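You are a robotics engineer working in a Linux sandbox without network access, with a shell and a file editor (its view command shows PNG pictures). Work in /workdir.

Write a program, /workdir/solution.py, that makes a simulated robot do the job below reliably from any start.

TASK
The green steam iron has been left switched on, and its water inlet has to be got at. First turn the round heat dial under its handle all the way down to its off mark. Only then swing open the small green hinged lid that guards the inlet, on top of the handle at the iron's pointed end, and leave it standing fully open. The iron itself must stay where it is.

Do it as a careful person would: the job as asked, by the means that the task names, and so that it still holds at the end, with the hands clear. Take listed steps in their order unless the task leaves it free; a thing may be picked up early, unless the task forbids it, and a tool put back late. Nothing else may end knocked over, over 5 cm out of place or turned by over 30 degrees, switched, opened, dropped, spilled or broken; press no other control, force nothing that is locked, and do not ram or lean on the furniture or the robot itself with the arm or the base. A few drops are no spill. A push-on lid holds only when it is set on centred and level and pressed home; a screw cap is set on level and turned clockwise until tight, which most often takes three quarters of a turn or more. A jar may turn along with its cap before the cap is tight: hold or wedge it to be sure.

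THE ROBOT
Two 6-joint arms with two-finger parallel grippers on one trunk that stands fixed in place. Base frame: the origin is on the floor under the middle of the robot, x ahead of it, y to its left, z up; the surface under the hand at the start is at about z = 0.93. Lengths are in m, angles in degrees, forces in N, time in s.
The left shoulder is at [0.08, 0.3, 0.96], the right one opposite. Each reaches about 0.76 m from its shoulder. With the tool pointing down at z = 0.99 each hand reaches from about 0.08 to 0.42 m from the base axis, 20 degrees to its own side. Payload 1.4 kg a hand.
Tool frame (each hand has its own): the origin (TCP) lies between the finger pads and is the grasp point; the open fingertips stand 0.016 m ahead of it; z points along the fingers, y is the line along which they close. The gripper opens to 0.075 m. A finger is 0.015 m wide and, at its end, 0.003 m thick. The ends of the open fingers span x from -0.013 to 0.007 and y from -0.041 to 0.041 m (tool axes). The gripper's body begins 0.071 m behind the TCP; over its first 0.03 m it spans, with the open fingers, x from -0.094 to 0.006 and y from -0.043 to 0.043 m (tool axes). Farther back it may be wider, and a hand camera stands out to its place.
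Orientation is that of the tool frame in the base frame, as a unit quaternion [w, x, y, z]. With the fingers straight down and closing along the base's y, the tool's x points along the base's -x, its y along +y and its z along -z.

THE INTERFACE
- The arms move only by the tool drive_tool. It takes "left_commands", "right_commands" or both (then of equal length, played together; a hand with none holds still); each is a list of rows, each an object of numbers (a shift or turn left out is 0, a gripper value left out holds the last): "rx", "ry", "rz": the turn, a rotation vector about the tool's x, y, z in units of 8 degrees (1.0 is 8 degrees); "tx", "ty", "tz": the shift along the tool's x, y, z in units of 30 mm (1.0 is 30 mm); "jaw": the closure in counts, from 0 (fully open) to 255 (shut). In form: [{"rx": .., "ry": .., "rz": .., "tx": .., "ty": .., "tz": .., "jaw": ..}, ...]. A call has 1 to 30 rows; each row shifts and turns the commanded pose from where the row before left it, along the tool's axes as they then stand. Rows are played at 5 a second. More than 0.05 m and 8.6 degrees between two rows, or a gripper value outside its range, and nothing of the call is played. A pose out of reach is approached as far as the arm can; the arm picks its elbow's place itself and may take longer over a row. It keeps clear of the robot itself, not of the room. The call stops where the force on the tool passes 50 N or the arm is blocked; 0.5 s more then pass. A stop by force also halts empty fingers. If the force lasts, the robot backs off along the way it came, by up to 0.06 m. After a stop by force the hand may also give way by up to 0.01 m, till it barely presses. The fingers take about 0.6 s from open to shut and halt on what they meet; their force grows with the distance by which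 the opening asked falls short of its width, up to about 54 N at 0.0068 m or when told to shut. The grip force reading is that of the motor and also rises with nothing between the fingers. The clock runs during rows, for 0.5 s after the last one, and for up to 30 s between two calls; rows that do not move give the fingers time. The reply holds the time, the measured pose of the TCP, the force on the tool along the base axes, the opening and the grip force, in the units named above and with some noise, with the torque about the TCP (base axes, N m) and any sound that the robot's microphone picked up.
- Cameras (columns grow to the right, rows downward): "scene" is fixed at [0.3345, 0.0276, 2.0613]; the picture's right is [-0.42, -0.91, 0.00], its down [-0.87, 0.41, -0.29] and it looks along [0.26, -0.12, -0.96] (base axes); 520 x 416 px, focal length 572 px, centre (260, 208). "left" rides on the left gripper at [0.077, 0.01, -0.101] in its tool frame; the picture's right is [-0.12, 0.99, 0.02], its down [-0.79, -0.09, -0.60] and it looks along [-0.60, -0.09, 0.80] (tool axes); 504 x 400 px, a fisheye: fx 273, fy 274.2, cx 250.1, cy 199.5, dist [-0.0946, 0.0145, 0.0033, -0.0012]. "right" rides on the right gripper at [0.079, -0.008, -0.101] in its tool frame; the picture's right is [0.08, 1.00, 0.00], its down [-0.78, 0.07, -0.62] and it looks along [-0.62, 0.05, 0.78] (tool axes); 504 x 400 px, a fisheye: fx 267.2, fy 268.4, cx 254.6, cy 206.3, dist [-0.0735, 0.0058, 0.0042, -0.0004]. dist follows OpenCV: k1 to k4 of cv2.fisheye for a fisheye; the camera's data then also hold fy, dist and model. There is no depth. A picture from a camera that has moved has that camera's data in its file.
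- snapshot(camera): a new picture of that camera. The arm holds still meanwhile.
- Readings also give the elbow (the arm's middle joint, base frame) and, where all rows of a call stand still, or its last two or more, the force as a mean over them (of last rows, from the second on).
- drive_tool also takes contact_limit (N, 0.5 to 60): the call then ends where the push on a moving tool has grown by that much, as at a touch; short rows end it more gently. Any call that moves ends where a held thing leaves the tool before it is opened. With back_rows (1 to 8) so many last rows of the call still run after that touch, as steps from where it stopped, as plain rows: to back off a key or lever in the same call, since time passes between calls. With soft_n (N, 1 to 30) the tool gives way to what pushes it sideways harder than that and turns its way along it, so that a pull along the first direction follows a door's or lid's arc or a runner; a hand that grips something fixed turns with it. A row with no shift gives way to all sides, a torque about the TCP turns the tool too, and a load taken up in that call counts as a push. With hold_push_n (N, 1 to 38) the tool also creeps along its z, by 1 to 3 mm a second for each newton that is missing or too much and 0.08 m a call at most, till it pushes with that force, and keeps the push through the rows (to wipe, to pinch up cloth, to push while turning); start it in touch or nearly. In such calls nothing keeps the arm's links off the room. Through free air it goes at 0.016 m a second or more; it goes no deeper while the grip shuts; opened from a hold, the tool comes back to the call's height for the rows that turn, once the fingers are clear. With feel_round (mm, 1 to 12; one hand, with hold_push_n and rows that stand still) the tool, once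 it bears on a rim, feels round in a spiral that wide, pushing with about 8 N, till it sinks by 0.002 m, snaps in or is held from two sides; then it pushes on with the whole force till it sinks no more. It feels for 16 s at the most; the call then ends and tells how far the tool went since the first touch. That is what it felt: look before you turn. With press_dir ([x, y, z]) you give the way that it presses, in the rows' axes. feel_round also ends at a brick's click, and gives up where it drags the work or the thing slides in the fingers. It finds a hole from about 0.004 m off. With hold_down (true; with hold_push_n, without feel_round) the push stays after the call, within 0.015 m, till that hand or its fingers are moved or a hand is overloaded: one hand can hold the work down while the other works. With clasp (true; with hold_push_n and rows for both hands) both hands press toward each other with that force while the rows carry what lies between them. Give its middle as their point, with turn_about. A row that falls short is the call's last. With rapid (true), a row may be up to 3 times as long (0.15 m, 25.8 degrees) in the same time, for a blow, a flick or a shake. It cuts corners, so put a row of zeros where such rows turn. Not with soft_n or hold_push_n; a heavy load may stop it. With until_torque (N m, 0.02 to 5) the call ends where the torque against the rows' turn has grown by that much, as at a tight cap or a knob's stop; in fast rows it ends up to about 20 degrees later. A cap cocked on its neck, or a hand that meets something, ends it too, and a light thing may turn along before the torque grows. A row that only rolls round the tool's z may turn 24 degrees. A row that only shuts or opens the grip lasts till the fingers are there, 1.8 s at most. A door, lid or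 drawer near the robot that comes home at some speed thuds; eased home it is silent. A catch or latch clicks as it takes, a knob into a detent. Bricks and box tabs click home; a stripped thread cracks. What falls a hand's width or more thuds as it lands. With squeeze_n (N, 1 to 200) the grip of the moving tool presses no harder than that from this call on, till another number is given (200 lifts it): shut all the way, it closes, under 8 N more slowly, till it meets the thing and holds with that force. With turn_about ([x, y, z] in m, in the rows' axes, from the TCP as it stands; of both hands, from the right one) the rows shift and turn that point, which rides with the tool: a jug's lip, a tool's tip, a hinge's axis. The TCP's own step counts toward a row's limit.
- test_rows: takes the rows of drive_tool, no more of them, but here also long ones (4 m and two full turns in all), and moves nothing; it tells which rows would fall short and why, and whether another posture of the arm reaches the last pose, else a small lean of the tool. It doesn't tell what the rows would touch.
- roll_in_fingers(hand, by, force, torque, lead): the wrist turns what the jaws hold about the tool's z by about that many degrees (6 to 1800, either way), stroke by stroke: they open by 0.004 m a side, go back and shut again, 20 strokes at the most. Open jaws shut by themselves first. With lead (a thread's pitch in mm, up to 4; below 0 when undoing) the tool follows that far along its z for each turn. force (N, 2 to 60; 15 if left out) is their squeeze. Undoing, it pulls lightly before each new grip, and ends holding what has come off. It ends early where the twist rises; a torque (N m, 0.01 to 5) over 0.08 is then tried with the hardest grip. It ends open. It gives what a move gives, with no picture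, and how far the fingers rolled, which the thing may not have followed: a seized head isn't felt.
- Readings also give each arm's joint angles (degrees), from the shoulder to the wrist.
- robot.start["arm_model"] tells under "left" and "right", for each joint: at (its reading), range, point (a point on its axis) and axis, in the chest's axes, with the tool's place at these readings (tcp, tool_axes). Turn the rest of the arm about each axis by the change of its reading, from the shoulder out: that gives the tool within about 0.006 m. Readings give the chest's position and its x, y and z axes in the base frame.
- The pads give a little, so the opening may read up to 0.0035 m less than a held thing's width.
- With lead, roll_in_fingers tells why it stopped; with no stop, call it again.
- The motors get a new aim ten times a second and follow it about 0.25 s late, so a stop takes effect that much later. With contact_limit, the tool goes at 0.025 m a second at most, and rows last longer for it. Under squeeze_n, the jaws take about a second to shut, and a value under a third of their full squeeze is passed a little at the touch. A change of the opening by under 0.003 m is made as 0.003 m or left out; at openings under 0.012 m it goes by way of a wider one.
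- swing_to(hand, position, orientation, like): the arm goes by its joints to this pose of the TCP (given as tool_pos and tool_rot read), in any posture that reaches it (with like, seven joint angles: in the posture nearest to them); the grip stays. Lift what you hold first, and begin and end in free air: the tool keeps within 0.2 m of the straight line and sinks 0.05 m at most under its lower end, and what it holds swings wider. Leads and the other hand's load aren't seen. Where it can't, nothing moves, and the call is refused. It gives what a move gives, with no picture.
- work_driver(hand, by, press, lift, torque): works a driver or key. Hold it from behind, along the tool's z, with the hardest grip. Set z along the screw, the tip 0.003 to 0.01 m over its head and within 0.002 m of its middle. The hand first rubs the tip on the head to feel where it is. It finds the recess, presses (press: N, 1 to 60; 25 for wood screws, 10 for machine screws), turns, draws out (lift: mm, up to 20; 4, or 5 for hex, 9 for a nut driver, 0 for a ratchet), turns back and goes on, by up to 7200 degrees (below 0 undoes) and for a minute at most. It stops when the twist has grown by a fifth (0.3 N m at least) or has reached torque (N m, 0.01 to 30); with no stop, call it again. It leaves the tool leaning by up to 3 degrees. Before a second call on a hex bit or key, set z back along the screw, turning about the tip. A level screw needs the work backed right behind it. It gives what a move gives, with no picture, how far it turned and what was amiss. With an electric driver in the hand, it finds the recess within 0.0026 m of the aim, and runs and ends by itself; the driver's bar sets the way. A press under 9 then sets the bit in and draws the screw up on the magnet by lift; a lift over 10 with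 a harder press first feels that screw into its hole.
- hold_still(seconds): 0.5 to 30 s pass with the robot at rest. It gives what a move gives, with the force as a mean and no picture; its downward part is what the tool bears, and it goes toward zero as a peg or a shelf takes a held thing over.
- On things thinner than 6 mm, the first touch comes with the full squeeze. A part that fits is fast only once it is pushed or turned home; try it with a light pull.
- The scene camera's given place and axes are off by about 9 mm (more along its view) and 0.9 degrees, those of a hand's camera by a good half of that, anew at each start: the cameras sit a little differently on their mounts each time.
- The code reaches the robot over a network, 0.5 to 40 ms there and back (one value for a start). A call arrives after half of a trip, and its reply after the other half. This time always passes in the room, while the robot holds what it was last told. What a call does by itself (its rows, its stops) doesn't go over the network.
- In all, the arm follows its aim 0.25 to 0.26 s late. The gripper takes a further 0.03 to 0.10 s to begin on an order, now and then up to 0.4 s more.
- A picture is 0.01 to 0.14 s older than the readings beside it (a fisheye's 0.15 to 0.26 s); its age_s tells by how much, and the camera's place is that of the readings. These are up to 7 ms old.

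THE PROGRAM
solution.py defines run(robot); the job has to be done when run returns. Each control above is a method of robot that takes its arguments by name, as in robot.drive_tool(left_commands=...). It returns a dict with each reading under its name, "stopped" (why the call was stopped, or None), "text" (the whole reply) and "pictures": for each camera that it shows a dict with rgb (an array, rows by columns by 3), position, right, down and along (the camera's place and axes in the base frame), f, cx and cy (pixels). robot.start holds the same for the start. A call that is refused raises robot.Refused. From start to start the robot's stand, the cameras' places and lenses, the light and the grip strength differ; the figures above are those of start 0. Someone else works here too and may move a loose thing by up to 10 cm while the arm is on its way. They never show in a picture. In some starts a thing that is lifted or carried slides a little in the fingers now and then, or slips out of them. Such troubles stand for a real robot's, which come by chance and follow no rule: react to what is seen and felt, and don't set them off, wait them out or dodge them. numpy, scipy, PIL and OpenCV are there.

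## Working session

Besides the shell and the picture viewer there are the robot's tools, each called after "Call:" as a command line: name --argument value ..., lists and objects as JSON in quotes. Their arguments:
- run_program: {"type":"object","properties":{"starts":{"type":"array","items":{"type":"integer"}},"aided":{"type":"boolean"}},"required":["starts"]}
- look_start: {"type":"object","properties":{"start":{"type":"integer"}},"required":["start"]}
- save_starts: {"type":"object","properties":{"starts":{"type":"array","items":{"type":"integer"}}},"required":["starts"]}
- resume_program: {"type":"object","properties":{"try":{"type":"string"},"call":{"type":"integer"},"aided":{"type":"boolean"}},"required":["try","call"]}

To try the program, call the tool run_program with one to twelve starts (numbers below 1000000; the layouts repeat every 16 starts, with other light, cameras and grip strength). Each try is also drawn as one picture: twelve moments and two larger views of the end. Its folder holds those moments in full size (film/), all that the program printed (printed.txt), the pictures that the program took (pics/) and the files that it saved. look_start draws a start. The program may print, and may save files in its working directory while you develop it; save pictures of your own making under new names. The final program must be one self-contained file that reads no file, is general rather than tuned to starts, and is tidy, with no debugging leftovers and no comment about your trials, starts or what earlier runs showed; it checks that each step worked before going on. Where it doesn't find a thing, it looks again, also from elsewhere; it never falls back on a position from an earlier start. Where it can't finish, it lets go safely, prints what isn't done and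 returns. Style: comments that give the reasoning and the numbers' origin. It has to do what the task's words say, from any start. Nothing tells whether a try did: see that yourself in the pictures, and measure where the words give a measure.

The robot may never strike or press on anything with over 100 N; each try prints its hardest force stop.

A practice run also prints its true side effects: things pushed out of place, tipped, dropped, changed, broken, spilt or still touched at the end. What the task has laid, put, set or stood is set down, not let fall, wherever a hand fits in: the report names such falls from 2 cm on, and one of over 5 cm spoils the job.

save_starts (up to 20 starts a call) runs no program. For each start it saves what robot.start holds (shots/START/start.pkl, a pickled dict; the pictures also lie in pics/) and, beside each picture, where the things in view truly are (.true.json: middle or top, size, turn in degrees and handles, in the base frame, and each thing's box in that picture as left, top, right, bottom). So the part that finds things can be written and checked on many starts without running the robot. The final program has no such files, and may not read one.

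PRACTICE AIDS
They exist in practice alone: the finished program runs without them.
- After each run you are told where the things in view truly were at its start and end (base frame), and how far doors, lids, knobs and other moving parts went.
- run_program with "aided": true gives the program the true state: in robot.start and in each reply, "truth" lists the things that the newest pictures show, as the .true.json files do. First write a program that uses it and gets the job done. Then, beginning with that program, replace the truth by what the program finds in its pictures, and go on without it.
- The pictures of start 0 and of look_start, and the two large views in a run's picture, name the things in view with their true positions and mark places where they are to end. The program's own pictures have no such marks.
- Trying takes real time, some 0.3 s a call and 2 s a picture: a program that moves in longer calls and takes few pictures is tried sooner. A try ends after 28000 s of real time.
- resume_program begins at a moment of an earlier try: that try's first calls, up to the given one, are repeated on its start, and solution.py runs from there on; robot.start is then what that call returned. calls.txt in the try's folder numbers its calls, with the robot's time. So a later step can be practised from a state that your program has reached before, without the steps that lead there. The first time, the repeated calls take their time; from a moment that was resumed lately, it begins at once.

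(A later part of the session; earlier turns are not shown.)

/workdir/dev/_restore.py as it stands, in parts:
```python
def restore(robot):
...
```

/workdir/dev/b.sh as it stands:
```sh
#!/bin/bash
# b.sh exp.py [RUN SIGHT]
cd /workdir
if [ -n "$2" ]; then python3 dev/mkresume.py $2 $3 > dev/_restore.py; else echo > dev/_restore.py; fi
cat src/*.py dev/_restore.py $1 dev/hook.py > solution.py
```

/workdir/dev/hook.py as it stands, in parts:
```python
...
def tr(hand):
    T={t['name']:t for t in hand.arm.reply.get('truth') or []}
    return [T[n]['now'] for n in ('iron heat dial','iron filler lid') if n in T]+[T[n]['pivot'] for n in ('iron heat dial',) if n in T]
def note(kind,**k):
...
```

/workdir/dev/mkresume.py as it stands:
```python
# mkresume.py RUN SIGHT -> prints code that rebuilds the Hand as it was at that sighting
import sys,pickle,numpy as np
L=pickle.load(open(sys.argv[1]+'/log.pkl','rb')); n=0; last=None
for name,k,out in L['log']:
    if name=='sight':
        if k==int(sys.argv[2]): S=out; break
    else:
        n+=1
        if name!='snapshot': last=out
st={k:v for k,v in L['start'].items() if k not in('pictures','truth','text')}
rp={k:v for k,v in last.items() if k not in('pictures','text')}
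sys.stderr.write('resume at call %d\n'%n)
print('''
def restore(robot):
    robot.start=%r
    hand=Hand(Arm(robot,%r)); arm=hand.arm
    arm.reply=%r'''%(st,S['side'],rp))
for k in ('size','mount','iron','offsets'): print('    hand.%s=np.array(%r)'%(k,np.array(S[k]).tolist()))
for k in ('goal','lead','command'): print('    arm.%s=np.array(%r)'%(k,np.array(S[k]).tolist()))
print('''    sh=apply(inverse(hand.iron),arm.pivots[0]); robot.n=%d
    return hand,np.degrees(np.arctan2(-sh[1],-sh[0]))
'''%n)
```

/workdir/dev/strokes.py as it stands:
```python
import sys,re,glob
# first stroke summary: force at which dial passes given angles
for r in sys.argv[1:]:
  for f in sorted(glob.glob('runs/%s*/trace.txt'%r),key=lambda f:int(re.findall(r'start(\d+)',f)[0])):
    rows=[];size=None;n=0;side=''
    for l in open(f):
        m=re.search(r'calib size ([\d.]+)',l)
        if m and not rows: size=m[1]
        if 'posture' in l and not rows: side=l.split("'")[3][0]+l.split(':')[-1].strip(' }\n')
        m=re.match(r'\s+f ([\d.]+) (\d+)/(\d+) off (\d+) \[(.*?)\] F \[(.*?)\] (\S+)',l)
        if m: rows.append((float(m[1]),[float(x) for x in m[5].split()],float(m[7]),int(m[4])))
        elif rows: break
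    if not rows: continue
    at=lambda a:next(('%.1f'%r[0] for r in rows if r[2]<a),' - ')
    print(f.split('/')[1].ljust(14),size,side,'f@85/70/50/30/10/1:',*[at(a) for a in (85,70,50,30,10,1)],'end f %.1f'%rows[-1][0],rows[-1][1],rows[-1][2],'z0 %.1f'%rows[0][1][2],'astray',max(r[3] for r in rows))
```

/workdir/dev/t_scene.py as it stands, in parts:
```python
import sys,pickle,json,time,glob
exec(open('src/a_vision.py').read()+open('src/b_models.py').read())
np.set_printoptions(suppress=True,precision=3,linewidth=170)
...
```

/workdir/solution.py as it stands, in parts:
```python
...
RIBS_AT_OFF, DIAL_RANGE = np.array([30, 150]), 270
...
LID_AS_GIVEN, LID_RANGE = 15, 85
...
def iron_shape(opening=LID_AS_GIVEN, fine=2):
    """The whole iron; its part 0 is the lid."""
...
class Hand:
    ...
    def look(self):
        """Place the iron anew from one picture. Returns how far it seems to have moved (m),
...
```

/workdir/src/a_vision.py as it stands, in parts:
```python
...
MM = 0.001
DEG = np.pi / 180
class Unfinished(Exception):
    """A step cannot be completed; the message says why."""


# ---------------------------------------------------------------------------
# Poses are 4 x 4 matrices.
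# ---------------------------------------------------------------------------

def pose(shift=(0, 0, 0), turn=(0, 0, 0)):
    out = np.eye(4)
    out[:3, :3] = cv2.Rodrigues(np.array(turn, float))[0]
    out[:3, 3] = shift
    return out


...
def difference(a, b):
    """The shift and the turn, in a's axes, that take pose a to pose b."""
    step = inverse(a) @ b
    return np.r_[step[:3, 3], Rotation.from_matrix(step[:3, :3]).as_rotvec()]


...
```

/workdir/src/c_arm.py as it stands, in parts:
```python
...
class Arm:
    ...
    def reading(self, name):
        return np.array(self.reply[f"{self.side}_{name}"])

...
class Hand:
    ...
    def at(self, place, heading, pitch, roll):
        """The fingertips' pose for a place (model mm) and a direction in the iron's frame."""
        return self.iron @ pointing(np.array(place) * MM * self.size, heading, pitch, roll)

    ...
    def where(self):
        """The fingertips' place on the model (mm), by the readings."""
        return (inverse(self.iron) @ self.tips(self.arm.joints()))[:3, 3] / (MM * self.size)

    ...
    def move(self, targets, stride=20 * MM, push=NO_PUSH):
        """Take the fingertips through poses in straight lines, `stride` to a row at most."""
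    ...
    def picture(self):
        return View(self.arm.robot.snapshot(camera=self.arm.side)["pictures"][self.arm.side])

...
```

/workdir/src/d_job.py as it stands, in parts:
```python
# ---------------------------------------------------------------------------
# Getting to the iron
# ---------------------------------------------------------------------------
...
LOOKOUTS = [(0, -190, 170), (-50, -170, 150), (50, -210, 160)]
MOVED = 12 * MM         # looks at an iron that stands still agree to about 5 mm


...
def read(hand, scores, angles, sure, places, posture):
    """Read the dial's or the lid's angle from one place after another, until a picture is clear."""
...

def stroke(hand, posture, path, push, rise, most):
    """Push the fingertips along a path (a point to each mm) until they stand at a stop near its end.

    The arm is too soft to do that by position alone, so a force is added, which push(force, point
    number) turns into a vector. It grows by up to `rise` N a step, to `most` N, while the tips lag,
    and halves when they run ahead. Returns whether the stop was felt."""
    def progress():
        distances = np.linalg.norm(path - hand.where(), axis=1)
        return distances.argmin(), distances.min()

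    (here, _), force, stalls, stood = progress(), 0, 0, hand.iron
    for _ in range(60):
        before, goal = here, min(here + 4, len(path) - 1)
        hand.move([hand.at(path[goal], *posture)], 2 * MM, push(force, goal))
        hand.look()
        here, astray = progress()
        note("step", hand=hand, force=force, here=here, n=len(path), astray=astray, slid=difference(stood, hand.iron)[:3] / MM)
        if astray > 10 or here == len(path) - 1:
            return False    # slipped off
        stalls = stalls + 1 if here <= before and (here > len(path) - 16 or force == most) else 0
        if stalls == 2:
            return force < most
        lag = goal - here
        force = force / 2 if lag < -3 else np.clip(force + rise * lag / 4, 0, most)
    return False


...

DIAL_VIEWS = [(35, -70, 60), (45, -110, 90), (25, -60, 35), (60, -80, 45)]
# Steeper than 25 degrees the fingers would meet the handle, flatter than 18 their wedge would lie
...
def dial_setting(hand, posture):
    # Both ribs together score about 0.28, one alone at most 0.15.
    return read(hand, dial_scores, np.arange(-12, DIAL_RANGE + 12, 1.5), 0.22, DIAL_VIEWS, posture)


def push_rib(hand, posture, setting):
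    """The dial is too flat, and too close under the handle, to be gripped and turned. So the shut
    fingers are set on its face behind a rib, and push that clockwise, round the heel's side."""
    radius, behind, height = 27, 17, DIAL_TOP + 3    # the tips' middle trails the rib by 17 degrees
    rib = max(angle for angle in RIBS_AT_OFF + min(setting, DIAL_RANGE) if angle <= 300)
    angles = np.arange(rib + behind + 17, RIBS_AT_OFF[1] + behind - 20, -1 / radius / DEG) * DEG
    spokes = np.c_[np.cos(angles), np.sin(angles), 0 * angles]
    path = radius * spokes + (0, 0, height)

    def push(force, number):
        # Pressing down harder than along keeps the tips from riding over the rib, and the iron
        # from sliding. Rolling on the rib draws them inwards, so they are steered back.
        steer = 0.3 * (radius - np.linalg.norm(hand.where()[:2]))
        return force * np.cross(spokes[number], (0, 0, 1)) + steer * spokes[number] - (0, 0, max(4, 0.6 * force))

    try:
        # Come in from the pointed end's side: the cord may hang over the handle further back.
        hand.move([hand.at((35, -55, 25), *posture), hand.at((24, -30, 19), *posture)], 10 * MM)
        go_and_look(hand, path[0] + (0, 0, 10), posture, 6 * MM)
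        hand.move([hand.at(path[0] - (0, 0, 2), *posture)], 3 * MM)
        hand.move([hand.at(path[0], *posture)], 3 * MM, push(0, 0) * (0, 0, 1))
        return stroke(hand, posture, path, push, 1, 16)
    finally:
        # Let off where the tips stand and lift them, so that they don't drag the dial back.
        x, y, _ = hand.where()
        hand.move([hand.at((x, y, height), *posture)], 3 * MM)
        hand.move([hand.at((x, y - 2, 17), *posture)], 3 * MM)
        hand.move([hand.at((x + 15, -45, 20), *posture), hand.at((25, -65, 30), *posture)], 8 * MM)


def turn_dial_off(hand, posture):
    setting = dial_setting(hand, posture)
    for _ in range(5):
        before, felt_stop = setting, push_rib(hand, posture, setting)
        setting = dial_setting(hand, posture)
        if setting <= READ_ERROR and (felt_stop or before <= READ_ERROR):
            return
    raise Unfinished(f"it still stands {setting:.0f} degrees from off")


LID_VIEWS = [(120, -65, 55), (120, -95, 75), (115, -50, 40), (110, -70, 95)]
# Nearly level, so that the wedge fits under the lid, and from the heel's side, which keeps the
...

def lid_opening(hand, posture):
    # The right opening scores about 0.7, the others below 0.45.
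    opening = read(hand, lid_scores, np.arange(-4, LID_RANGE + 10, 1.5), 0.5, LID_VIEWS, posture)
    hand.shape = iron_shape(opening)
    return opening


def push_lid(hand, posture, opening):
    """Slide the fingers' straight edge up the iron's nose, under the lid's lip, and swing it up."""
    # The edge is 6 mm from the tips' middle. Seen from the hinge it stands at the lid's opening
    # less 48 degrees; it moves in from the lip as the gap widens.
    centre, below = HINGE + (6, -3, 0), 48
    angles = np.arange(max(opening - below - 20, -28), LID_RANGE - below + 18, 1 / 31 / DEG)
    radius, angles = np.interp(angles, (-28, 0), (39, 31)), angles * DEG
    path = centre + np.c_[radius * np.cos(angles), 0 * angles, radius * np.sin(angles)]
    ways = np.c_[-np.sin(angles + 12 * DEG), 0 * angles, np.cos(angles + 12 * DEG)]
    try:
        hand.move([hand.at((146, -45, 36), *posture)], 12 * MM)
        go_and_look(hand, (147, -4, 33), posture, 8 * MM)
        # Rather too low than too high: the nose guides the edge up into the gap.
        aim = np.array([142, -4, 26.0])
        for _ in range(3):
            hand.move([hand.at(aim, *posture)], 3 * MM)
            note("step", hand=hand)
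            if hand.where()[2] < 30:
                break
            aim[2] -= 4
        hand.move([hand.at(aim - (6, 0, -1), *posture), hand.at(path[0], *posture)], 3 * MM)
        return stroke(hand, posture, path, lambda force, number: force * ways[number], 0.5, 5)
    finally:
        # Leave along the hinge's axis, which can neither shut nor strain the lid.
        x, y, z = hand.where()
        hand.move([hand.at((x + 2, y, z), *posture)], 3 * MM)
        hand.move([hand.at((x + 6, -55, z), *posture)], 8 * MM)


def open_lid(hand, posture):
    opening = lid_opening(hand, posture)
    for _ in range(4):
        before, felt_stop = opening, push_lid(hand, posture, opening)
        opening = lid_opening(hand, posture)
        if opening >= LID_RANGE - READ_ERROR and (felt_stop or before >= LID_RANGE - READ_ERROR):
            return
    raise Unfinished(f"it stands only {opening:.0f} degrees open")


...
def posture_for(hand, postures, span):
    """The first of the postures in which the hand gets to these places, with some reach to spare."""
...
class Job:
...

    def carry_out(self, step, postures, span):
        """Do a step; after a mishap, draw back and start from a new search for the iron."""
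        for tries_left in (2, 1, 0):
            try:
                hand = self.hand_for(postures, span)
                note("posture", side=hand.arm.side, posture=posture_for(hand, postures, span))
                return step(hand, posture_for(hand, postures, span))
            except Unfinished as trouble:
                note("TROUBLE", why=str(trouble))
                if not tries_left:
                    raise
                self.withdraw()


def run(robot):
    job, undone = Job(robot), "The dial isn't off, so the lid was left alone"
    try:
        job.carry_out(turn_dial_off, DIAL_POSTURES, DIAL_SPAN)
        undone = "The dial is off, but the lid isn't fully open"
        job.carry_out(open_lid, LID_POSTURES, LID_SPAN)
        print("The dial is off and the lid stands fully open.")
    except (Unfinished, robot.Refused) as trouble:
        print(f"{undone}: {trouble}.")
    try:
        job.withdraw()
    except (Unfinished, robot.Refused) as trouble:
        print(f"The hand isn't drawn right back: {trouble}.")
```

```bash
cd /workdir && cat > dev/e_creep.py <<'E'
def run(robot):
    hand,out=restore(robot)
    posture=(95,23,90)
    def show(tag):
        d=hand.arm.reply
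        T={t['name']:t for t in d.get('truth') or []}
        I=T.get('steam iron',{})
        print(tag,I.get('centre'),I.get('yaw'),tr(hand)[::2],hand.where(),hand.arm.reading('wrist_force')@hand.iron[:3,:3])
    hand.picture()
    p=np.array([8,-24,7.8])
    hand.move([hand.at(p+(0,0,12),*posture),hand.at(p-(0,0,2),*posture)],3*MM); show('down')
    hand.move([hand.at(p,*posture)],3*MM,np.array([0,0,-4.])); show('press')
    for d in (1,2,3,4,6,8,10,12):
        hand.move([hand.at(p+d*np.array([-.34,.94,0]),*posture)],3*MM,np.array([0,0,-4.])); show('d%d'%d)
E
dev/b.sh dev/e_creep.py runs/017_start10 6
```

```text
resume at call 19
```

Call:
resume_program --try "017_start10" --call 19 --aided true

```text
start 10: the program ran to its end; ended at 41 s after 11 calls; force stops 0; side effects: iron dial is still touched; picture: runs/019_start10/film.png
truly, at the start (base frame, m): iron heat dial middle [0.718, -0.054, 0.912], turned to 90.0 degrees (shut 0.0, open 270.0); iron filler lid middle [0.708, -0.153, 0.953], turned to 15.0 degrees (shut 0.0, open 85.0); measuring jug middle [0.521, -0.308, 0.922], turned 132.0 degrees; mobile phone middle [0.61, 0.605, 0.856], turned -104.0 degrees
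truly, at the end (base frame, m): iron heat dial middle [0.718, -0.054, 0.912], turned to 90.0 degrees (shut 0.0, open 270.0); iron filler lid middle [0.708, -0.153, 0.953], turned to 14.9 degrees (shut 0.0, open 85.0); steam iron middle [0.716, -0.07, 0.912], turned -96.0 degrees; iron steam button middle [0.714, -0.09, 0.97], slid to -0.0 (shut 0.0, open 0.004); iron spray button middle [0.712, -0.116, 0.964], slid to -0.0 (shut 0.0, open 0.004); measuring jug middle [0.521, -0.308, 0.922], turned 132.0 degrees; mobile phone middle [0.61, 0.605, 0.856], turned -104.0 degrees; iron cord middle [0.916, 0.245, 0.867]; flap pocket middle [0.832, -0.418, 0.857], its own corners [[0.75, -0.245, 0.853], [0.646, -0.374, 0.853], [0.877, -0.577, 0.855], [0.997, -0.427, 0.857]], 100% lying open; batik panel middle [0.879, -0.429, 0.853], its own corners [[0.739, -0.279, 0.853], [0.696, -0.538, 0.853], [1.025, -0.577, 0.853], [1.063, -0.325, 0.853]], 100% lying open; lining piece middle [0.918, 0.318, 0.853], its own corners [[0.777, 0.439, 0.853], [0.774, 0.211, 0.852], [1.05, 0.206, 0.856], [1.054, 0.429, 0.853]], 96% lying open
truly, parts that move: iron heat dial turns from 0 (shut) to 270 (open) degrees: 90 at the start, 90 to 90 on the way, 90 at the end; iron filler lid turns from 0 (shut) to 85 (open) degrees: 15 at the start, 14.9 to 15 on the way, 14.9 at the end; iron steam button slides from 0 (shut) to 4 (open) mm: -0 at the start, -0 to -0 on the way, -0 at the end; iron spray button slides from 0 (shut) to 4 (open) mm: -0 at the start, -0 to -0 on the way, -0 at the end
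down [0.716, -0.07, 0.912] -96.0 [90.0, [0.718, -0.054, 0.91]] [  8.  -24.5   7.3] [-0.8 -0.4  2.1]
press [0.716, -0.07, 0.912] -96.0 [90.0, [0.718, -0.054, 0.91]] [  7.2 -24.    9.1] [-2.3  2.   3.6]
d1 [0.716, -0.07, 0.912] -96.0 [90.0, [0.718, -0.054, 0.91]] [  7.5 -24.1   8.2] [ 4.1 -7.3  5.7]
d2 [0.716, -0.07, 0.912] -96.0 [90.0, [0.718, -0.054, 0.91]] [  7.5 -24.1   8.2] [ 3.  -7.5  4.1]
d3 [0.716, -0.07, 0.912] -96.0 [90.0, [0.718, -0.054, 0.91]] [  7.4 -24.    8.2] [ 3.5 -7.3  5.5]
d4 [0.716, -0.07, 0.912] -96.0 [90.0, [0.718, -0.054, 0.91]] [  6.9 -23.2   8. ] [ 3.9 -8.5  6.1]
d6 [0.716, -0.07, 0.912] -96.0 [90.0, [0.718, -0.054, 0.91]] [  6.3 -21.8   8.1] [ 3.9 -9.   5.9]
d8 [0.716, -0.07, 0.912] -96.0 [90.0, [0.718, -0.054, 0.91]] [  5.5 -20.    8.2] [ 3.9 -9.1  6.1]
d10 [0.716, -0.07, 0.912] -96.0 [90.0, [0.718, -0.054, 0.91]] [  4.5 -17.8   8.1] [ 4.9 -8.7  6.2]
d12 [0.716, -0.07, 0.912] -96.0 [90.0, [0.718, -0.054, 0.91]] [  3.7 -15.8   8.2] [ 4.3 -9.2  6.6]
```

```bash
cd /workdir && dev/b.sh dev/e_creep.py runs/017_start10 22
```

```text
resume at call 57
```

Call:
resume_program --try "017_start10" --call 57 --aided true

```text
start 10: the program ran to its end; ended at 80 s after 11 calls; force stops 0; side effects: iron dial is still touched; picture: runs/020_start10/film.png
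truly, at the start (base frame, m): iron heat dial middle [0.718, -0.054, 0.912], turned to 90.0 degrees (shut 0.0, open 270.0); iron filler lid middle [0.708, -0.153, 0.953], turned to 15.0 degrees (shut 0.0, open 85.0); measuring jug middle [0.521, -0.308, 0.922], turned 132.0 degrees; mobile phone middle [0.61, 0.605, 0.856], turned -104.0 degrees
truly, at the end (base frame, m): iron heat dial middle [0.726, -0.046, 0.912], turned to 69.4 degrees (shut 0.0, open 270.0); iron filler lid middle [0.714, -0.144, 0.953], turned to 14.8 degrees (shut 0.0, open 85.0); steam iron middle [0.724, -0.062, 0.912], turned -97.0 degrees; iron steam button middle [0.721, -0.081, 0.97], slid to -0.0 (shut 0.0, open 0.004); iron spray button middle [0.718, -0.108, 0.964], slid to -0.0 (shut 0.0, open 0.004); measuring jug middle [0.521, -0.308, 0.922], turned 132.0 degrees; mobile phone middle [0.61, 0.605, 0.856], turned -104.0 degrees; iron cord middle [0.916, 0.246, 0.867]; flap pocket middle [0.832, -0.418, 0.857], its own corners [[0.75, -0.245, 0.853], [0.646, -0.374, 0.853], [0.877, -0.577, 0.855], [0.997, -0.427, 0.857]], 100% lying open; batik panel middle [0.879, -0.429, 0.853], its own corners [[0.739, -0.279, 0.853], [0.696, -0.538, 0.853], [1.025, -0.577, 0.853], [1.063, -0.325, 0.853]], 100% lying open; lining piece middle [0.918, 0.318, 0.853], its own corners [[0.777, 0.439, 0.853], [0.774, 0.211, 0.852], [1.05, 0.206, 0.856], [1.054, 0.429, 0.853]], 96% lying open
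truly, parts that move: iron heat dial turns from 0 (shut) to 270 (open) degrees: 90 at the start, 69.3 to 90 on the way, 69.4 at the end; iron filler lid turns from 0 (shut) to 85 (open) degrees: 15 at the start, 14.8 to 15 on the way, 14.8 at the end; iron steam button slides from 0 (shut) to 4 (open) mm: -0 at the start, -0 to -0 on the way, -0 at the end; iron spray button slides from 0 (shut) to 4 (open) mm: -0 at the start, -0 to -0 on the way, -0 at the end
down [0.715, -0.065, 0.912] -97.0 [69.4, [0.717, -0.049, 0.91]] [  7.2 -24.7   7.7] [ 0.2 -0.4  1.7]
press [0.715, -0.065, 0.912] -97.0 [69.4, [0.717, -0.049, 0.91]] [  7.1 -24.3   8.9] [-0.3  0.7  4.5]
d1 [0.715, -0.065, 0.912] -97.0 [69.4, [0.717, -0.049, 0.91]] [  6.6 -24.1   8.6] [ 3.3 -6.3  5.9]
d2 [0.716, -0.064, 0.912] -97.0 [69.4, [0.718, -0.048, 0.91]] [  6.5 -22.9   8.6] [ 3.  -6.2  5.6]
d3 [0.716, -0.064, 0.912] -97.0 [69.4, [0.718, -0.048, 0.91]] [  6.4 -22.5   8.5] [ 3.3 -7.7  6.4]
d4 [0.717, -0.064, 0.912] -97.0 [69.4, [0.719, -0.048, 0.91]] [  5.5 -21.2   8.6] [ 3.6 -5.7  5.1]
d6 [0.718, -0.063, 0.912] -97.0 [69.4, [0.72, -0.047, 0.91]] [  5.  -20.1   8.6] [ 3.4 -6.9  5.8]
d8 [0.72, -0.063, 0.912] -97.0 [69.4, [0.722, -0.047, 0.91]] [  4.4 -18.3   8.7] [ 2.  -6.3  4.8]
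d10 [0.721, -0.063, 0.912] -97.0 [69.4, [0.723, -0.047, 0.91]] [  3.6 -16.8   8.7] [ 3.1 -7.5  5. ]
d12 [0.724, -0.062, 0.912] -97.0 [69.4, [0.726, -0.046, 0.91]] [  2.6 -14.7   8.6] [ 2.7 -6.5  6.6]
```

```bash
cd /workdir && cat > dev/e_creep.py <<'E'
def run(robot):
    hand,out=restore(robot)
    posture=(95,23,90)
    def show(tag):
        d=hand.arm.reply
        T={t['name']:t for t in d.get('truth') or []}
        I=T.get('steam iron',{})
        print(tag,I.get('centre'),I.get('yaw'),tr(hand)[::2],hand.where(),hand.arm.reading('wrist_force')@hand.iron[:3,:3])
    hand.picture()
    p=np.array([3,-8,7.8])
    hand.move([hand.at(p+(0,0,9),*posture),hand.at(p-(0,0,2),*posture)],3*MM); show('down')
    hand.move([hand.at(p,*posture)],3*MM,np.array([0,0,-10.])); show('press')
    for f in (1,2,3,3.5,4,4.5,5,5.5,6,6.5,7):
        hand.move([hand.at(p,*posture)],3*MM,np.array([-.94*f,-.34*f,-10.])); show('f%.1f'%f)
        if np.linalg.norm(hand.where()-p)>12: break
E
dev/b.sh dev/e_creep.py runs/017_start10 22
```

```text
resume at call 57
```

Call:
resume_program --try "017_start10" --call 57 --aided true

```text
start 10: the program ran to its end; ended at 82 s after 12 calls; force stops 0; side effects: iron dial is still touched; picture: runs/021_start10/film.png
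truly, at the start (base frame, m): iron heat dial middle [0.718, -0.054, 0.912], turned to 90.0 degrees (shut 0.0, open 270.0); iron filler lid middle [0.708, -0.153, 0.953], turned to 15.0 degrees (shut 0.0, open 85.0); measuring jug middle [0.521, -0.308, 0.922], turned 132.0 degrees; mobile phone middle [0.61, 0.605, 0.856], turned -104.0 degrees
truly, at the end (base frame, m): iron heat dial middle [0.71, -0.028, 0.912], turned to 69.4 degrees (shut 0.0, open 270.0); iron filler lid middle [0.692, -0.125, 0.953], turned to 14.8 degrees (shut 0.0, open 85.0); steam iron middle [0.707, -0.044, 0.912], turned -100.0 degrees; iron steam button middle [0.704, -0.063, 0.97], slid to -0.0 (shut 0.0, open 0.004); iron spray button middle [0.699, -0.089, 0.964], slid to -0.0 (shut 0.0, open 0.004); measuring jug middle [0.521, -0.308, 0.922], turned 132.0 degrees; iron cord middle [0.915, 0.248, 0.867]; mobile phone middle [0.61, 0.605, 0.856], turned -104.0 degrees; flap pocket middle [0.832, -0.418, 0.857], its own corners [[0.75, -0.245, 0.853], [0.646, -0.374, 0.853], [0.877, -0.577, 0.855], [0.997, -0.427, 0.857]], 100% lying open; lining piece middle [0.918, 0.318, 0.853], its own corners [[0.777, 0.439, 0.853], [0.774, 0.211, 0.852], [1.05, 0.206, 0.856], [1.054, 0.429, 0.853]], 96% lying open
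truly, parts that move: iron heat dial turns from 0 (shut) to 270 (open) degrees: 90 at the start, 69.3 to 90 on the way, 69.4 at the end; iron filler lid turns from 0 (shut) to 85 (open) degrees: 15 at the start, 14.8 to 15 on the way, 14.8 at the end; iron steam button slides from 0 (shut) to 4 (open) mm: -0 at the start, -0 to -0 on the way, -0 at the end; iron spray button slides from 0 (shut) to 4 (open) mm: -0 at the start, -0 to -0 on the way, -0 at the end
down [0.715, -0.065, 0.912] -97.0 [69.4, [0.717, -0.049, 0.91]] [ 2.8 -8.   7.7] [ 0.9 -1.5  1.7]
press [0.715, -0.065, 0.912] -97.0 [69.4, [0.717, -0.049, 0.91]] [ 1.8 -8.   8.9] [ 0.5 -0.4 10.4]
f1.0 [0.715, -0.065, 0.912] -97.0 [69.4, [0.717, -0.049, 0.91]] [ 0.9 -8.2  9.4] [0.5 1.4 9.8]
f2.0 [0.715, -0.065, 0.912] -97.0 [69.4, [0.717, -0.049, 0.91]] [ 0.8 -8.5  9.4] [1.5 0.8 9.6]
f3.0 [0.715, -0.065, 0.912] -97.0 [69.4, [0.717, -0.049, 0.91]] [ 0.5 -8.7  9.6] [2.  1.3 9.1]
f3.5 [0.715, -0.065, 0.912] -97.0 [69.4, [0.717, -0.049, 0.91]] [ 0.4 -8.9  9.6] [3.5 1.6 9. ]
f4.0 [0.715, -0.065, 0.912] -97.0 [69.4, [0.717, -0.049, 0.91]] [ 0.3 -8.8  9.5] [2.7 2.6 9.6]
f4.5 [0.715, -0.065, 0.912] -97.0 [69.4, [0.717, -0.049, 0.91]] [ 0.1 -8.8  9.6] [4.1 0.7 9.7]
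f5.0 [0.715, -0.065, 0.912] -97.0 [69.4, [0.717, -0.049, 0.91]] [-0.1 -9.   9.7] [3.2 4.4 9.1]
f5.5 [0.714, -0.064, 0.912] -97.0 [69.4, [0.716, -0.048, 0.91]] [-1.1 -9.4  9.8] [ 4.6  1.7 10.6]
f6.0 [0.707, -0.044, 0.912] -100.0 [69.4, [0.71, -0.028, 0.91]] [-20.3 -18.6   9.7] [1.8 0.8 9.8]
```

```bash
cd /workdir && sed -i 's/for f in (1,2,3,3.5,4,4.5,5,5.5,6,6.5,7)/for f in (3,5,6,7,8,9,10,11)/' dev/e_creep.py && dev/b.sh dev/e_creep.py runs/017_start10 6
```

```text
resume at call 19
```

Call:
resume_program --try "017_start10" --call 19 --aided true

```text
start 10: the program ran to its end; ended at 42 s after 11 calls; force stops 0; side effects: iron dial is still touched; picture: runs/022_start10/film.png
truly, at the start (base frame, m): iron heat dial middle [0.718, -0.054, 0.912], turned to 90.0 degrees (shut 0.0, open 270.0); iron filler lid middle [0.708, -0.153, 0.953], turned to 15.0 degrees (shut 0.0, open 85.0); measuring jug middle [0.521, -0.308, 0.922], turned 132.0 degrees; mobile phone middle [0.61, 0.605, 0.856], turned -104.0 degrees
truly, at the end (base frame, m): iron heat dial middle [0.718, -0.054, 0.912], turned to 89.9 degrees (shut 0.0, open 270.0); iron filler lid middle [0.708, -0.153, 0.953], turned to 14.9 degrees (shut 0.0, open 85.0); steam iron middle [0.716, -0.07, 0.912], turned -96.0 degrees; iron steam button middle [0.714, -0.089, 0.97], slid to -0.0 (shut 0.0, open 0.004); iron spray button middle [0.712, -0.116, 0.964], slid to -0.0 (shut 0.0, open 0.004); measuring jug middle [0.521, -0.308, 0.922], turned 132.0 degrees; iron cord middle [0.916, 0.245, 0.867]; mobile phone middle [0.61, 0.605, 0.856], turned -104.0 degrees; flap pocket middle [0.832, -0.418, 0.857], its own corners [[0.75, -0.245, 0.853], [0.646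, -0.374, 0.853], [0.877, -0.577, 0.855], [0.997, -0.427, 0.857]], 100% lying open; batik panel middle [0.879, -0.429, 0.853], its own corners [[0.739, -0.279, 0.853], [0.696, -0.538, 0.853], [1.025, -0.577, 0.853], [1.063, -0.325, 0.853]], 100% lying open; lining piece middle [0.918, 0.318, 0.853], its own corners [[0.777, 0.439, 0.853], [0.774, 0.211, 0.852], [1.05, 0.206, 0.856], [1.054, 0.429, 0.853]], 96% lying open
truly, parts that move: iron heat dial turns from 0 (shut) to 270 (open) degrees: 90 at the start, 89.9 to 90 on the way, 89.9 at the end; iron filler lid turns from 0 (shut) to 85 (open) degrees: 15 at the start, 14.9 to 15 on the way, 14.9 at the end; iron steam button slides from 0 (shut) to 4 (open) mm: -0 at the start, -0 to -0 on the way, -0 at the end; iron spray button slides from 0 (shut) to 4 (open) mm: -0 at the start, -0 to -0 on the way, -0 at the end
down [0.716, -0.07, 0.912] -96.0 [90.0, [0.718, -0.054, 0.91]] [ 3.8 -8.4  7.3] [ 1.2 -2.2  1.7]
press [0.716, -0.07, 0.912] -96.0 [90.0, [0.718, -0.054, 0.91]] [ 3.1 -8.5  8.9] [-2.4  5.1  9.8]
f3.0 [0.716, -0.07, 0.912] -96.0 [90.0, [0.718, -0.054, 0.91]] [ 1.5 -8.9  9.3] [1.7 2.9 9.7]
f5.0 [0.716, -0.07, 0.912] -96.0 [90.0, [0.718, -0.054, 0.91]] [ 1.4 -9.2  9.3] [3.8 1.4 9.2]
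f6.0 [0.716, -0.07, 0.912] -96.0 [90.0, [0.718, -0.054, 0.91]] [ 0.7 -9.6  9.5] [6.5 2.9 9.2]
f7.0 [0.716, -0.07, 0.912] -96.0 [90.0, [0.718, -0.054, 0.91]] [ 0.6 -9.6  9.6] [6.  4.5 8.6]
f8.0 [0.716, -0.07, 0.912] -96.0 [90.0, [0.718, -0.054, 0.91]] [ 0.4 -9.6  9.5] [6.9 1.8 9.7]
f9.0 [0.716, -0.07, 0.912] -96.0 [90.0, [0.718, -0.054, 0.91]] [ 0.1 -9.7  9.6] [8.5 1.6 9.9]
f10.0 [0.716, -0.07, 0.912] -96.0 [89.9, [0.718, -0.054, 0.91]] [ -2.3 -10.7   9.4] [ 9.3  2.5 10. ]
f11.0 [0.716, -0.07, 0.912] -96.0 [89.9, [0.718, -0.054, 0.91]] [ -7.  -12.6   9.8] [8.3 4.1 9.3]
```

```bash
cd /workdir && python dev/strokes.py 011 012 015 | cut -c1-100; grep -h "read" runs/01[1-7]*/trace.txt | python -c "
import sys,re
d=[];l=[]
for x in sys.stdin:
    try: k=eval(x[x.index('read')+5:])
    except: continue
    t=k['truth']
    if len(t)==2:
        if k['score']<0.31 and k['score']>0.22: d.append((t[0],k['angle']))
        elif k['score']>0.5: l.append((t[1],k['angle']))
print(sorted(a for t,a in d if abs(t)<0.5)); print(sorted(a for t,a in d if abs(t-90)<0.5)); print(sorted(a for t,a in l if t>84.5))
"
```

```text
011_start2     0.961 r(95, 23, 90) f@85/70/50/30/10/1: 1.2 1.4 1.2 0.6 0.0 0.0 end f 3.4 [-27.9, 4.1
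011_start3     0.941 r(95, 23, 90) f@85/70/50/30/10/1: 2.0 2.8 3.6 4.4 4.2 3.8 end f 7.0 [-17.5, 8.4
011_start4     0.866 r(95, 23, 90) f@85/70/50/30/10/1: 7.6 7.6 7.4 6.8 6.2 6.2 end f 3.9 [-16.0, 9.0
011_start5     0.885 r(95, 23, 90) f@85/70/50/30/10/1: 6.2 7.6 7.6 7.4 3.5 3.5 end f 7.1 [-16.7, 7.8
011_start6     0.962 r(95, 23, 90) f@85/70/50/30/10/1: 6.8 6.4 5.6 5.0 4.6 4.6 end f 5.4 [-22.2, 8.2
011_start8     0.964 r(95, 23, 90) f@85/70/50/30/10/1: 1.2 1.8 1.8 1.8 1.8 1.6 end f 5.2 [-20.2, 5.2
012_start7     0.985 r(95, 23, 90) f@85/70/50/30/10/1: 4.4 4.4 2.2 1.4 1.4 1.4 end f 5.0 [-24.3, 9.1
012_start9     0.880 l(86, 23, 90) f@85/70/50/30/10/1: 6.2 6.4 6.4 3.2 3.0 2.6 end f 8.0 [-18.3, 5.5
012_start10    0.898 r(95, 23, 90) f@85/70/50/30/10/1:  -   -   -   -   -   -  end f 9.0 [-6.1, -23.
012_start11    0.982 r(95, 23, 90) f@85/70/50/30/10/1: 3.4 3.6 3.6 3.4 2.8 2.8 end f 1.0 [-18.3, 11.
012_start12    0.896 r(95, 23, 90) f@85/70/50/30/10/1: 6.8 6.8 6.6  -   -   -  end f 6.2 [-14.4, -1.
012_start13    0.962 r(95, 23, 90) f@85/70/50/30/10/1: 0.4 0.6 0.6 0.6 0.6 0.6 end f 4.6 [-25.0, 6.4
012_start14    0.965 r(95, 23, 90) f@85/70/50/30/10/1: 1.6 2.6 2.4 2.4 2.8 2.6 end f 6.4 [-22.3, 6.6
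012_start15    0.975 r(95, 23, 90) f@85/70/50/30/10/1: 4.8 4.8 4.2 1.9 1.7 1.7 end f 8.3 [-18.2, 8.7
012_start16    0.984 r(95, 23, 90) f@85/70/50/30/10/1: 2.0 2.0 1.4 0.3 0.1 0.1 end f 6.7 [-26.4, 6.9
015_start9     0.880 l(86, 23, 90) f@85/70/50/30/10/1: 6.2 6.2 5.6 4.9 2.4 2.4 end f 10.4 [-24.1, 6.
015_start10    0.899 r(95, 23, 90) f@85/70/50/30/10/1: 9.8 9.8 9.2 8.5 8.0 8.0 end f 8.5 [-20.5, 6.9
015_start25    0.815 r(95, 23, 90) f@85/70/50/30/10/1:  -   -   -   -   -   -  end f 0.0 [9.1, -30.3
015_start26    0.895 r(95, 23, 90) f@85/70/50/30/10/1: 4.0 4.0 2.0 1.5 1.0 1.0 end f 10.8 [-25.6, 7.
015_start42    0.897 r(95, 23, 90) f@85/70/50/30/10/1: 3.5 4.0 3.5 3.2 3.0 3.0 end f 8.0 [-26.5, 7.3
[-1.5, 0.0, 0.0, 0.0, 0.0, 0.0, 0.0, 0.0, 0.0, 0.0, 0.0, 0.0, 0.0, 0.0, 0.0, 0.0, 0.0, 0.0, 1.5, 1.5]
[88.5, 88.5, 88.5, 88.5, 88.5, 88.5, 88.5, 90.0, 90.0, 90.0, 90.0, 90.0, 90.0, 90.0, 90.0, 90.0, 90.0, 90.0, 90.0, 90.0, 90.0, 93.0, 96.0]
[84.5, 84.5, 84.5, 86.0, 86.0, 86.0, 86.0, 86.0, 86.0, 86.0, 86.0, 86.0, 86.0, 86.0, 86.0, 86.0, 86.0, 86.0, 86.0, 87.5]
```

```bash
cd /workdir && python - <<'E'
import re
s=open('src/d_job.py').read()
a=s.index('def stroke('); b=s.index('DIAL_VIEWS = ')
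s=s[:a]+'''def slid(hand, stood):
    """How far the iron is seen to have slid on the table since it stood at the given pose."""
    return np.linalg.norm(difference(stood, hand.iron)[:2])


def stroke(hand, posture, path, stop_from, push, rise, least, most):
    """Push the fingertips along a path (a point to each mm) until they stand at a stop, which is
    expected from the point `stop_from` on. Returns whether they met it.

    The arm is too soft to do that by position alone, so a force is added, which push(force, point
    number) turns into a vector. It grows by up to `rise` N a step, to `most` N, while the tips lag,
    and halves when they run ahead. A stop has to withstand `least` N."""
    def progress():
        distances = np.linalg.norm(path - hand.where(), axis=1)
        return distances.argmin(), distances.min()

    (here, _), force, stalls, stood = progress(), 0, 0, hand.iron
    for _ in range(60):
        before, goal = here, min(here + 4, len(path) - 1)
        hand.move([hand.at(path[goal], *posture)], 2 * MM, push(force, goal))
        hand.look()
        here, astray = progress()
        note("step", hand=hand, force=force, here=here, n=len(path), astray=astray, slid=difference(stood, hand.iron)[:3] / MM)
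        if astray > 10 or here == len(path) - 1:
            return False    # slipped off
        stalls = stalls + 1 if here <= before and force >= (least if here >= stop_from else most) else 0
        if stalls == 2 or slid(hand, stood) > SLIDING:
            return here >= stop_from
        lag = goal - here
        force = force / 2 if lag < -3 else np.clip(force + rise * lag / 4, 0, most)
    return False


def bring_to_stop(hand, posture, way_left, push):
    """Look, push and look again, a little harder each time, until a part stands at its stop.
    Pictures give its angle to 2 degrees as a rule and to 5 at worst. So it is there when that is
    seen and the stop was felt, or when it is nearly seen and a further push has changed nothing."""
    stood, before, felt_stop = hand.iron, np.inf, True
    for attempt in range(6):
        left = way_left(hand, posture)
        if (left <= 2 and felt_stop) or max(left, before) <= 5:
            return
        if slid(hand, stood) > SLID_TOO_FAR:
            raise Hopeless("the iron slides away sooner than its part gives")
        if attempt < 5:
            before, felt_stop = left, push(hand, posture, max(left, 0), attempt)
    raise Unfinished(f"it still stands {left:.0f} degrees from its stop")


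# ---------------------------------------------------------------------------
# The two steps
# ---------------------------------------------------------------------------

'''+s[b:]
s=s.replace('''MOVED = 12 * MM         # looks at an iron that stands still agree to about 5 mm
''','''# Looks at an iron that stands still agree to about 5 mm, those during one stroke to about 3 mm.
MOVED, SLIDING, SLID_TOO_FAR = 12 * MM, 5 * MM, 18 * MM
''')
s=s.replace("np.arange(-12, DIAL_RANGE + 12, 1.5)","np.arange(-12, DIAL_RANGE + 12)").replace("np.arange(-4, LID_RANGE + 10, 1.5)","np.arange(-4, LID_RANGE + 10)")
s=s.replace("def push_rib(hand, posture, setting):","def push_rib(hand, posture, setting, attempt):")
s=s.replace('''        steer = 0.3 * (radius - np.linalg.norm(hand.where()[:2]))
        return force * np.cross(spokes[number], (0, 0, 1)) + steer * spokes[number] - (0, 0, max(4, 0.6 * force))
''','''        steer = 0.3 * (radius - np.linalg.norm(hand.where()[:2]))
        press = min(7 + 3 * attempt + force, 16)
        return force * np.cross(spokes[number], (0, 0, 1)) + steer * spokes[number] - (0, 0, press)
''')
s=s.replace("        return stroke(hand, posture, path, push, 1, 16)\n","""        # An easy dial goes along with the tips before they touch the rib, and is at its stop sooner.
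        return stroke(hand, posture, path, (setting - 20) * DEG * radius, push, 1, 3 * attempt, 15)
""")
a=s.index('def turn_dial_off'); b=s.index('LID_VIEWS = '); s=s[:a]+s[b:]
a=s.index('def open_lid'); b=s.index('# ---------------------------------------------------------------------------\n# The job'); s=s[:a]+s[b:]
s=s.replace("def lid_opening(hand, posture):","def lid_way_left(hand, posture):").replace("    hand.shape = iron_shape(opening)\n    return opening","    hand.shape = iron_shape(opening)\n    return LID_RANGE - opening")
s=s.replace("def push_lid(hand, posture, opening):","def push_lid(hand, posture, left, attempt):").replace("max(opening - below - 20, -28)","max(LID_RANGE - left - below - 20, -28)")
s=s.replace("        return stroke(hand, posture, path, lambda force, number: force * ways[number], 0.5, 5)","""        return stroke(hand, posture, path, len(path) - 15, lambda force, number: force * ways[number],
                      0.5, attempt, 5 + attempt)""")
s=s.replace("def carry_out(self, step, postures, span):","def carry_out(self, way_left, push, postures, span):")
s=s.replace("return step(hand, posture_for(hand, postures, span))","return bring_to_stop(hand, posture_for(hand, postures, span), way_left, push)")
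s=s.replace("if not tries_left:","if isinstance(trouble, Hopeless) or not tries_left:")
s=s.replace("job.carry_out(turn_dial_off,","job.carry_out(dial_setting, push_rib,").replace("job.carry_out(open_lid,","job.carry_out(lid_way_left, push_lid,")
open('src/d_job.py','w').write(s)
s=open('src/a_vision.py').read()
s=s.replace('''    """A step cannot be completed; the message says why."""
''','''    """A step cannot be completed; the message says why."""


class Hopeless(Unfinished):
    """Trying the step again would only do harm."""
''')
open('src/a_vision.py','w').write(s)
E
cat src/*.py dev/hook.py > solution.py && python -m pyflakes solution.py 2>/dev/null; python -c "import solution"
```

```text
(no output)
```

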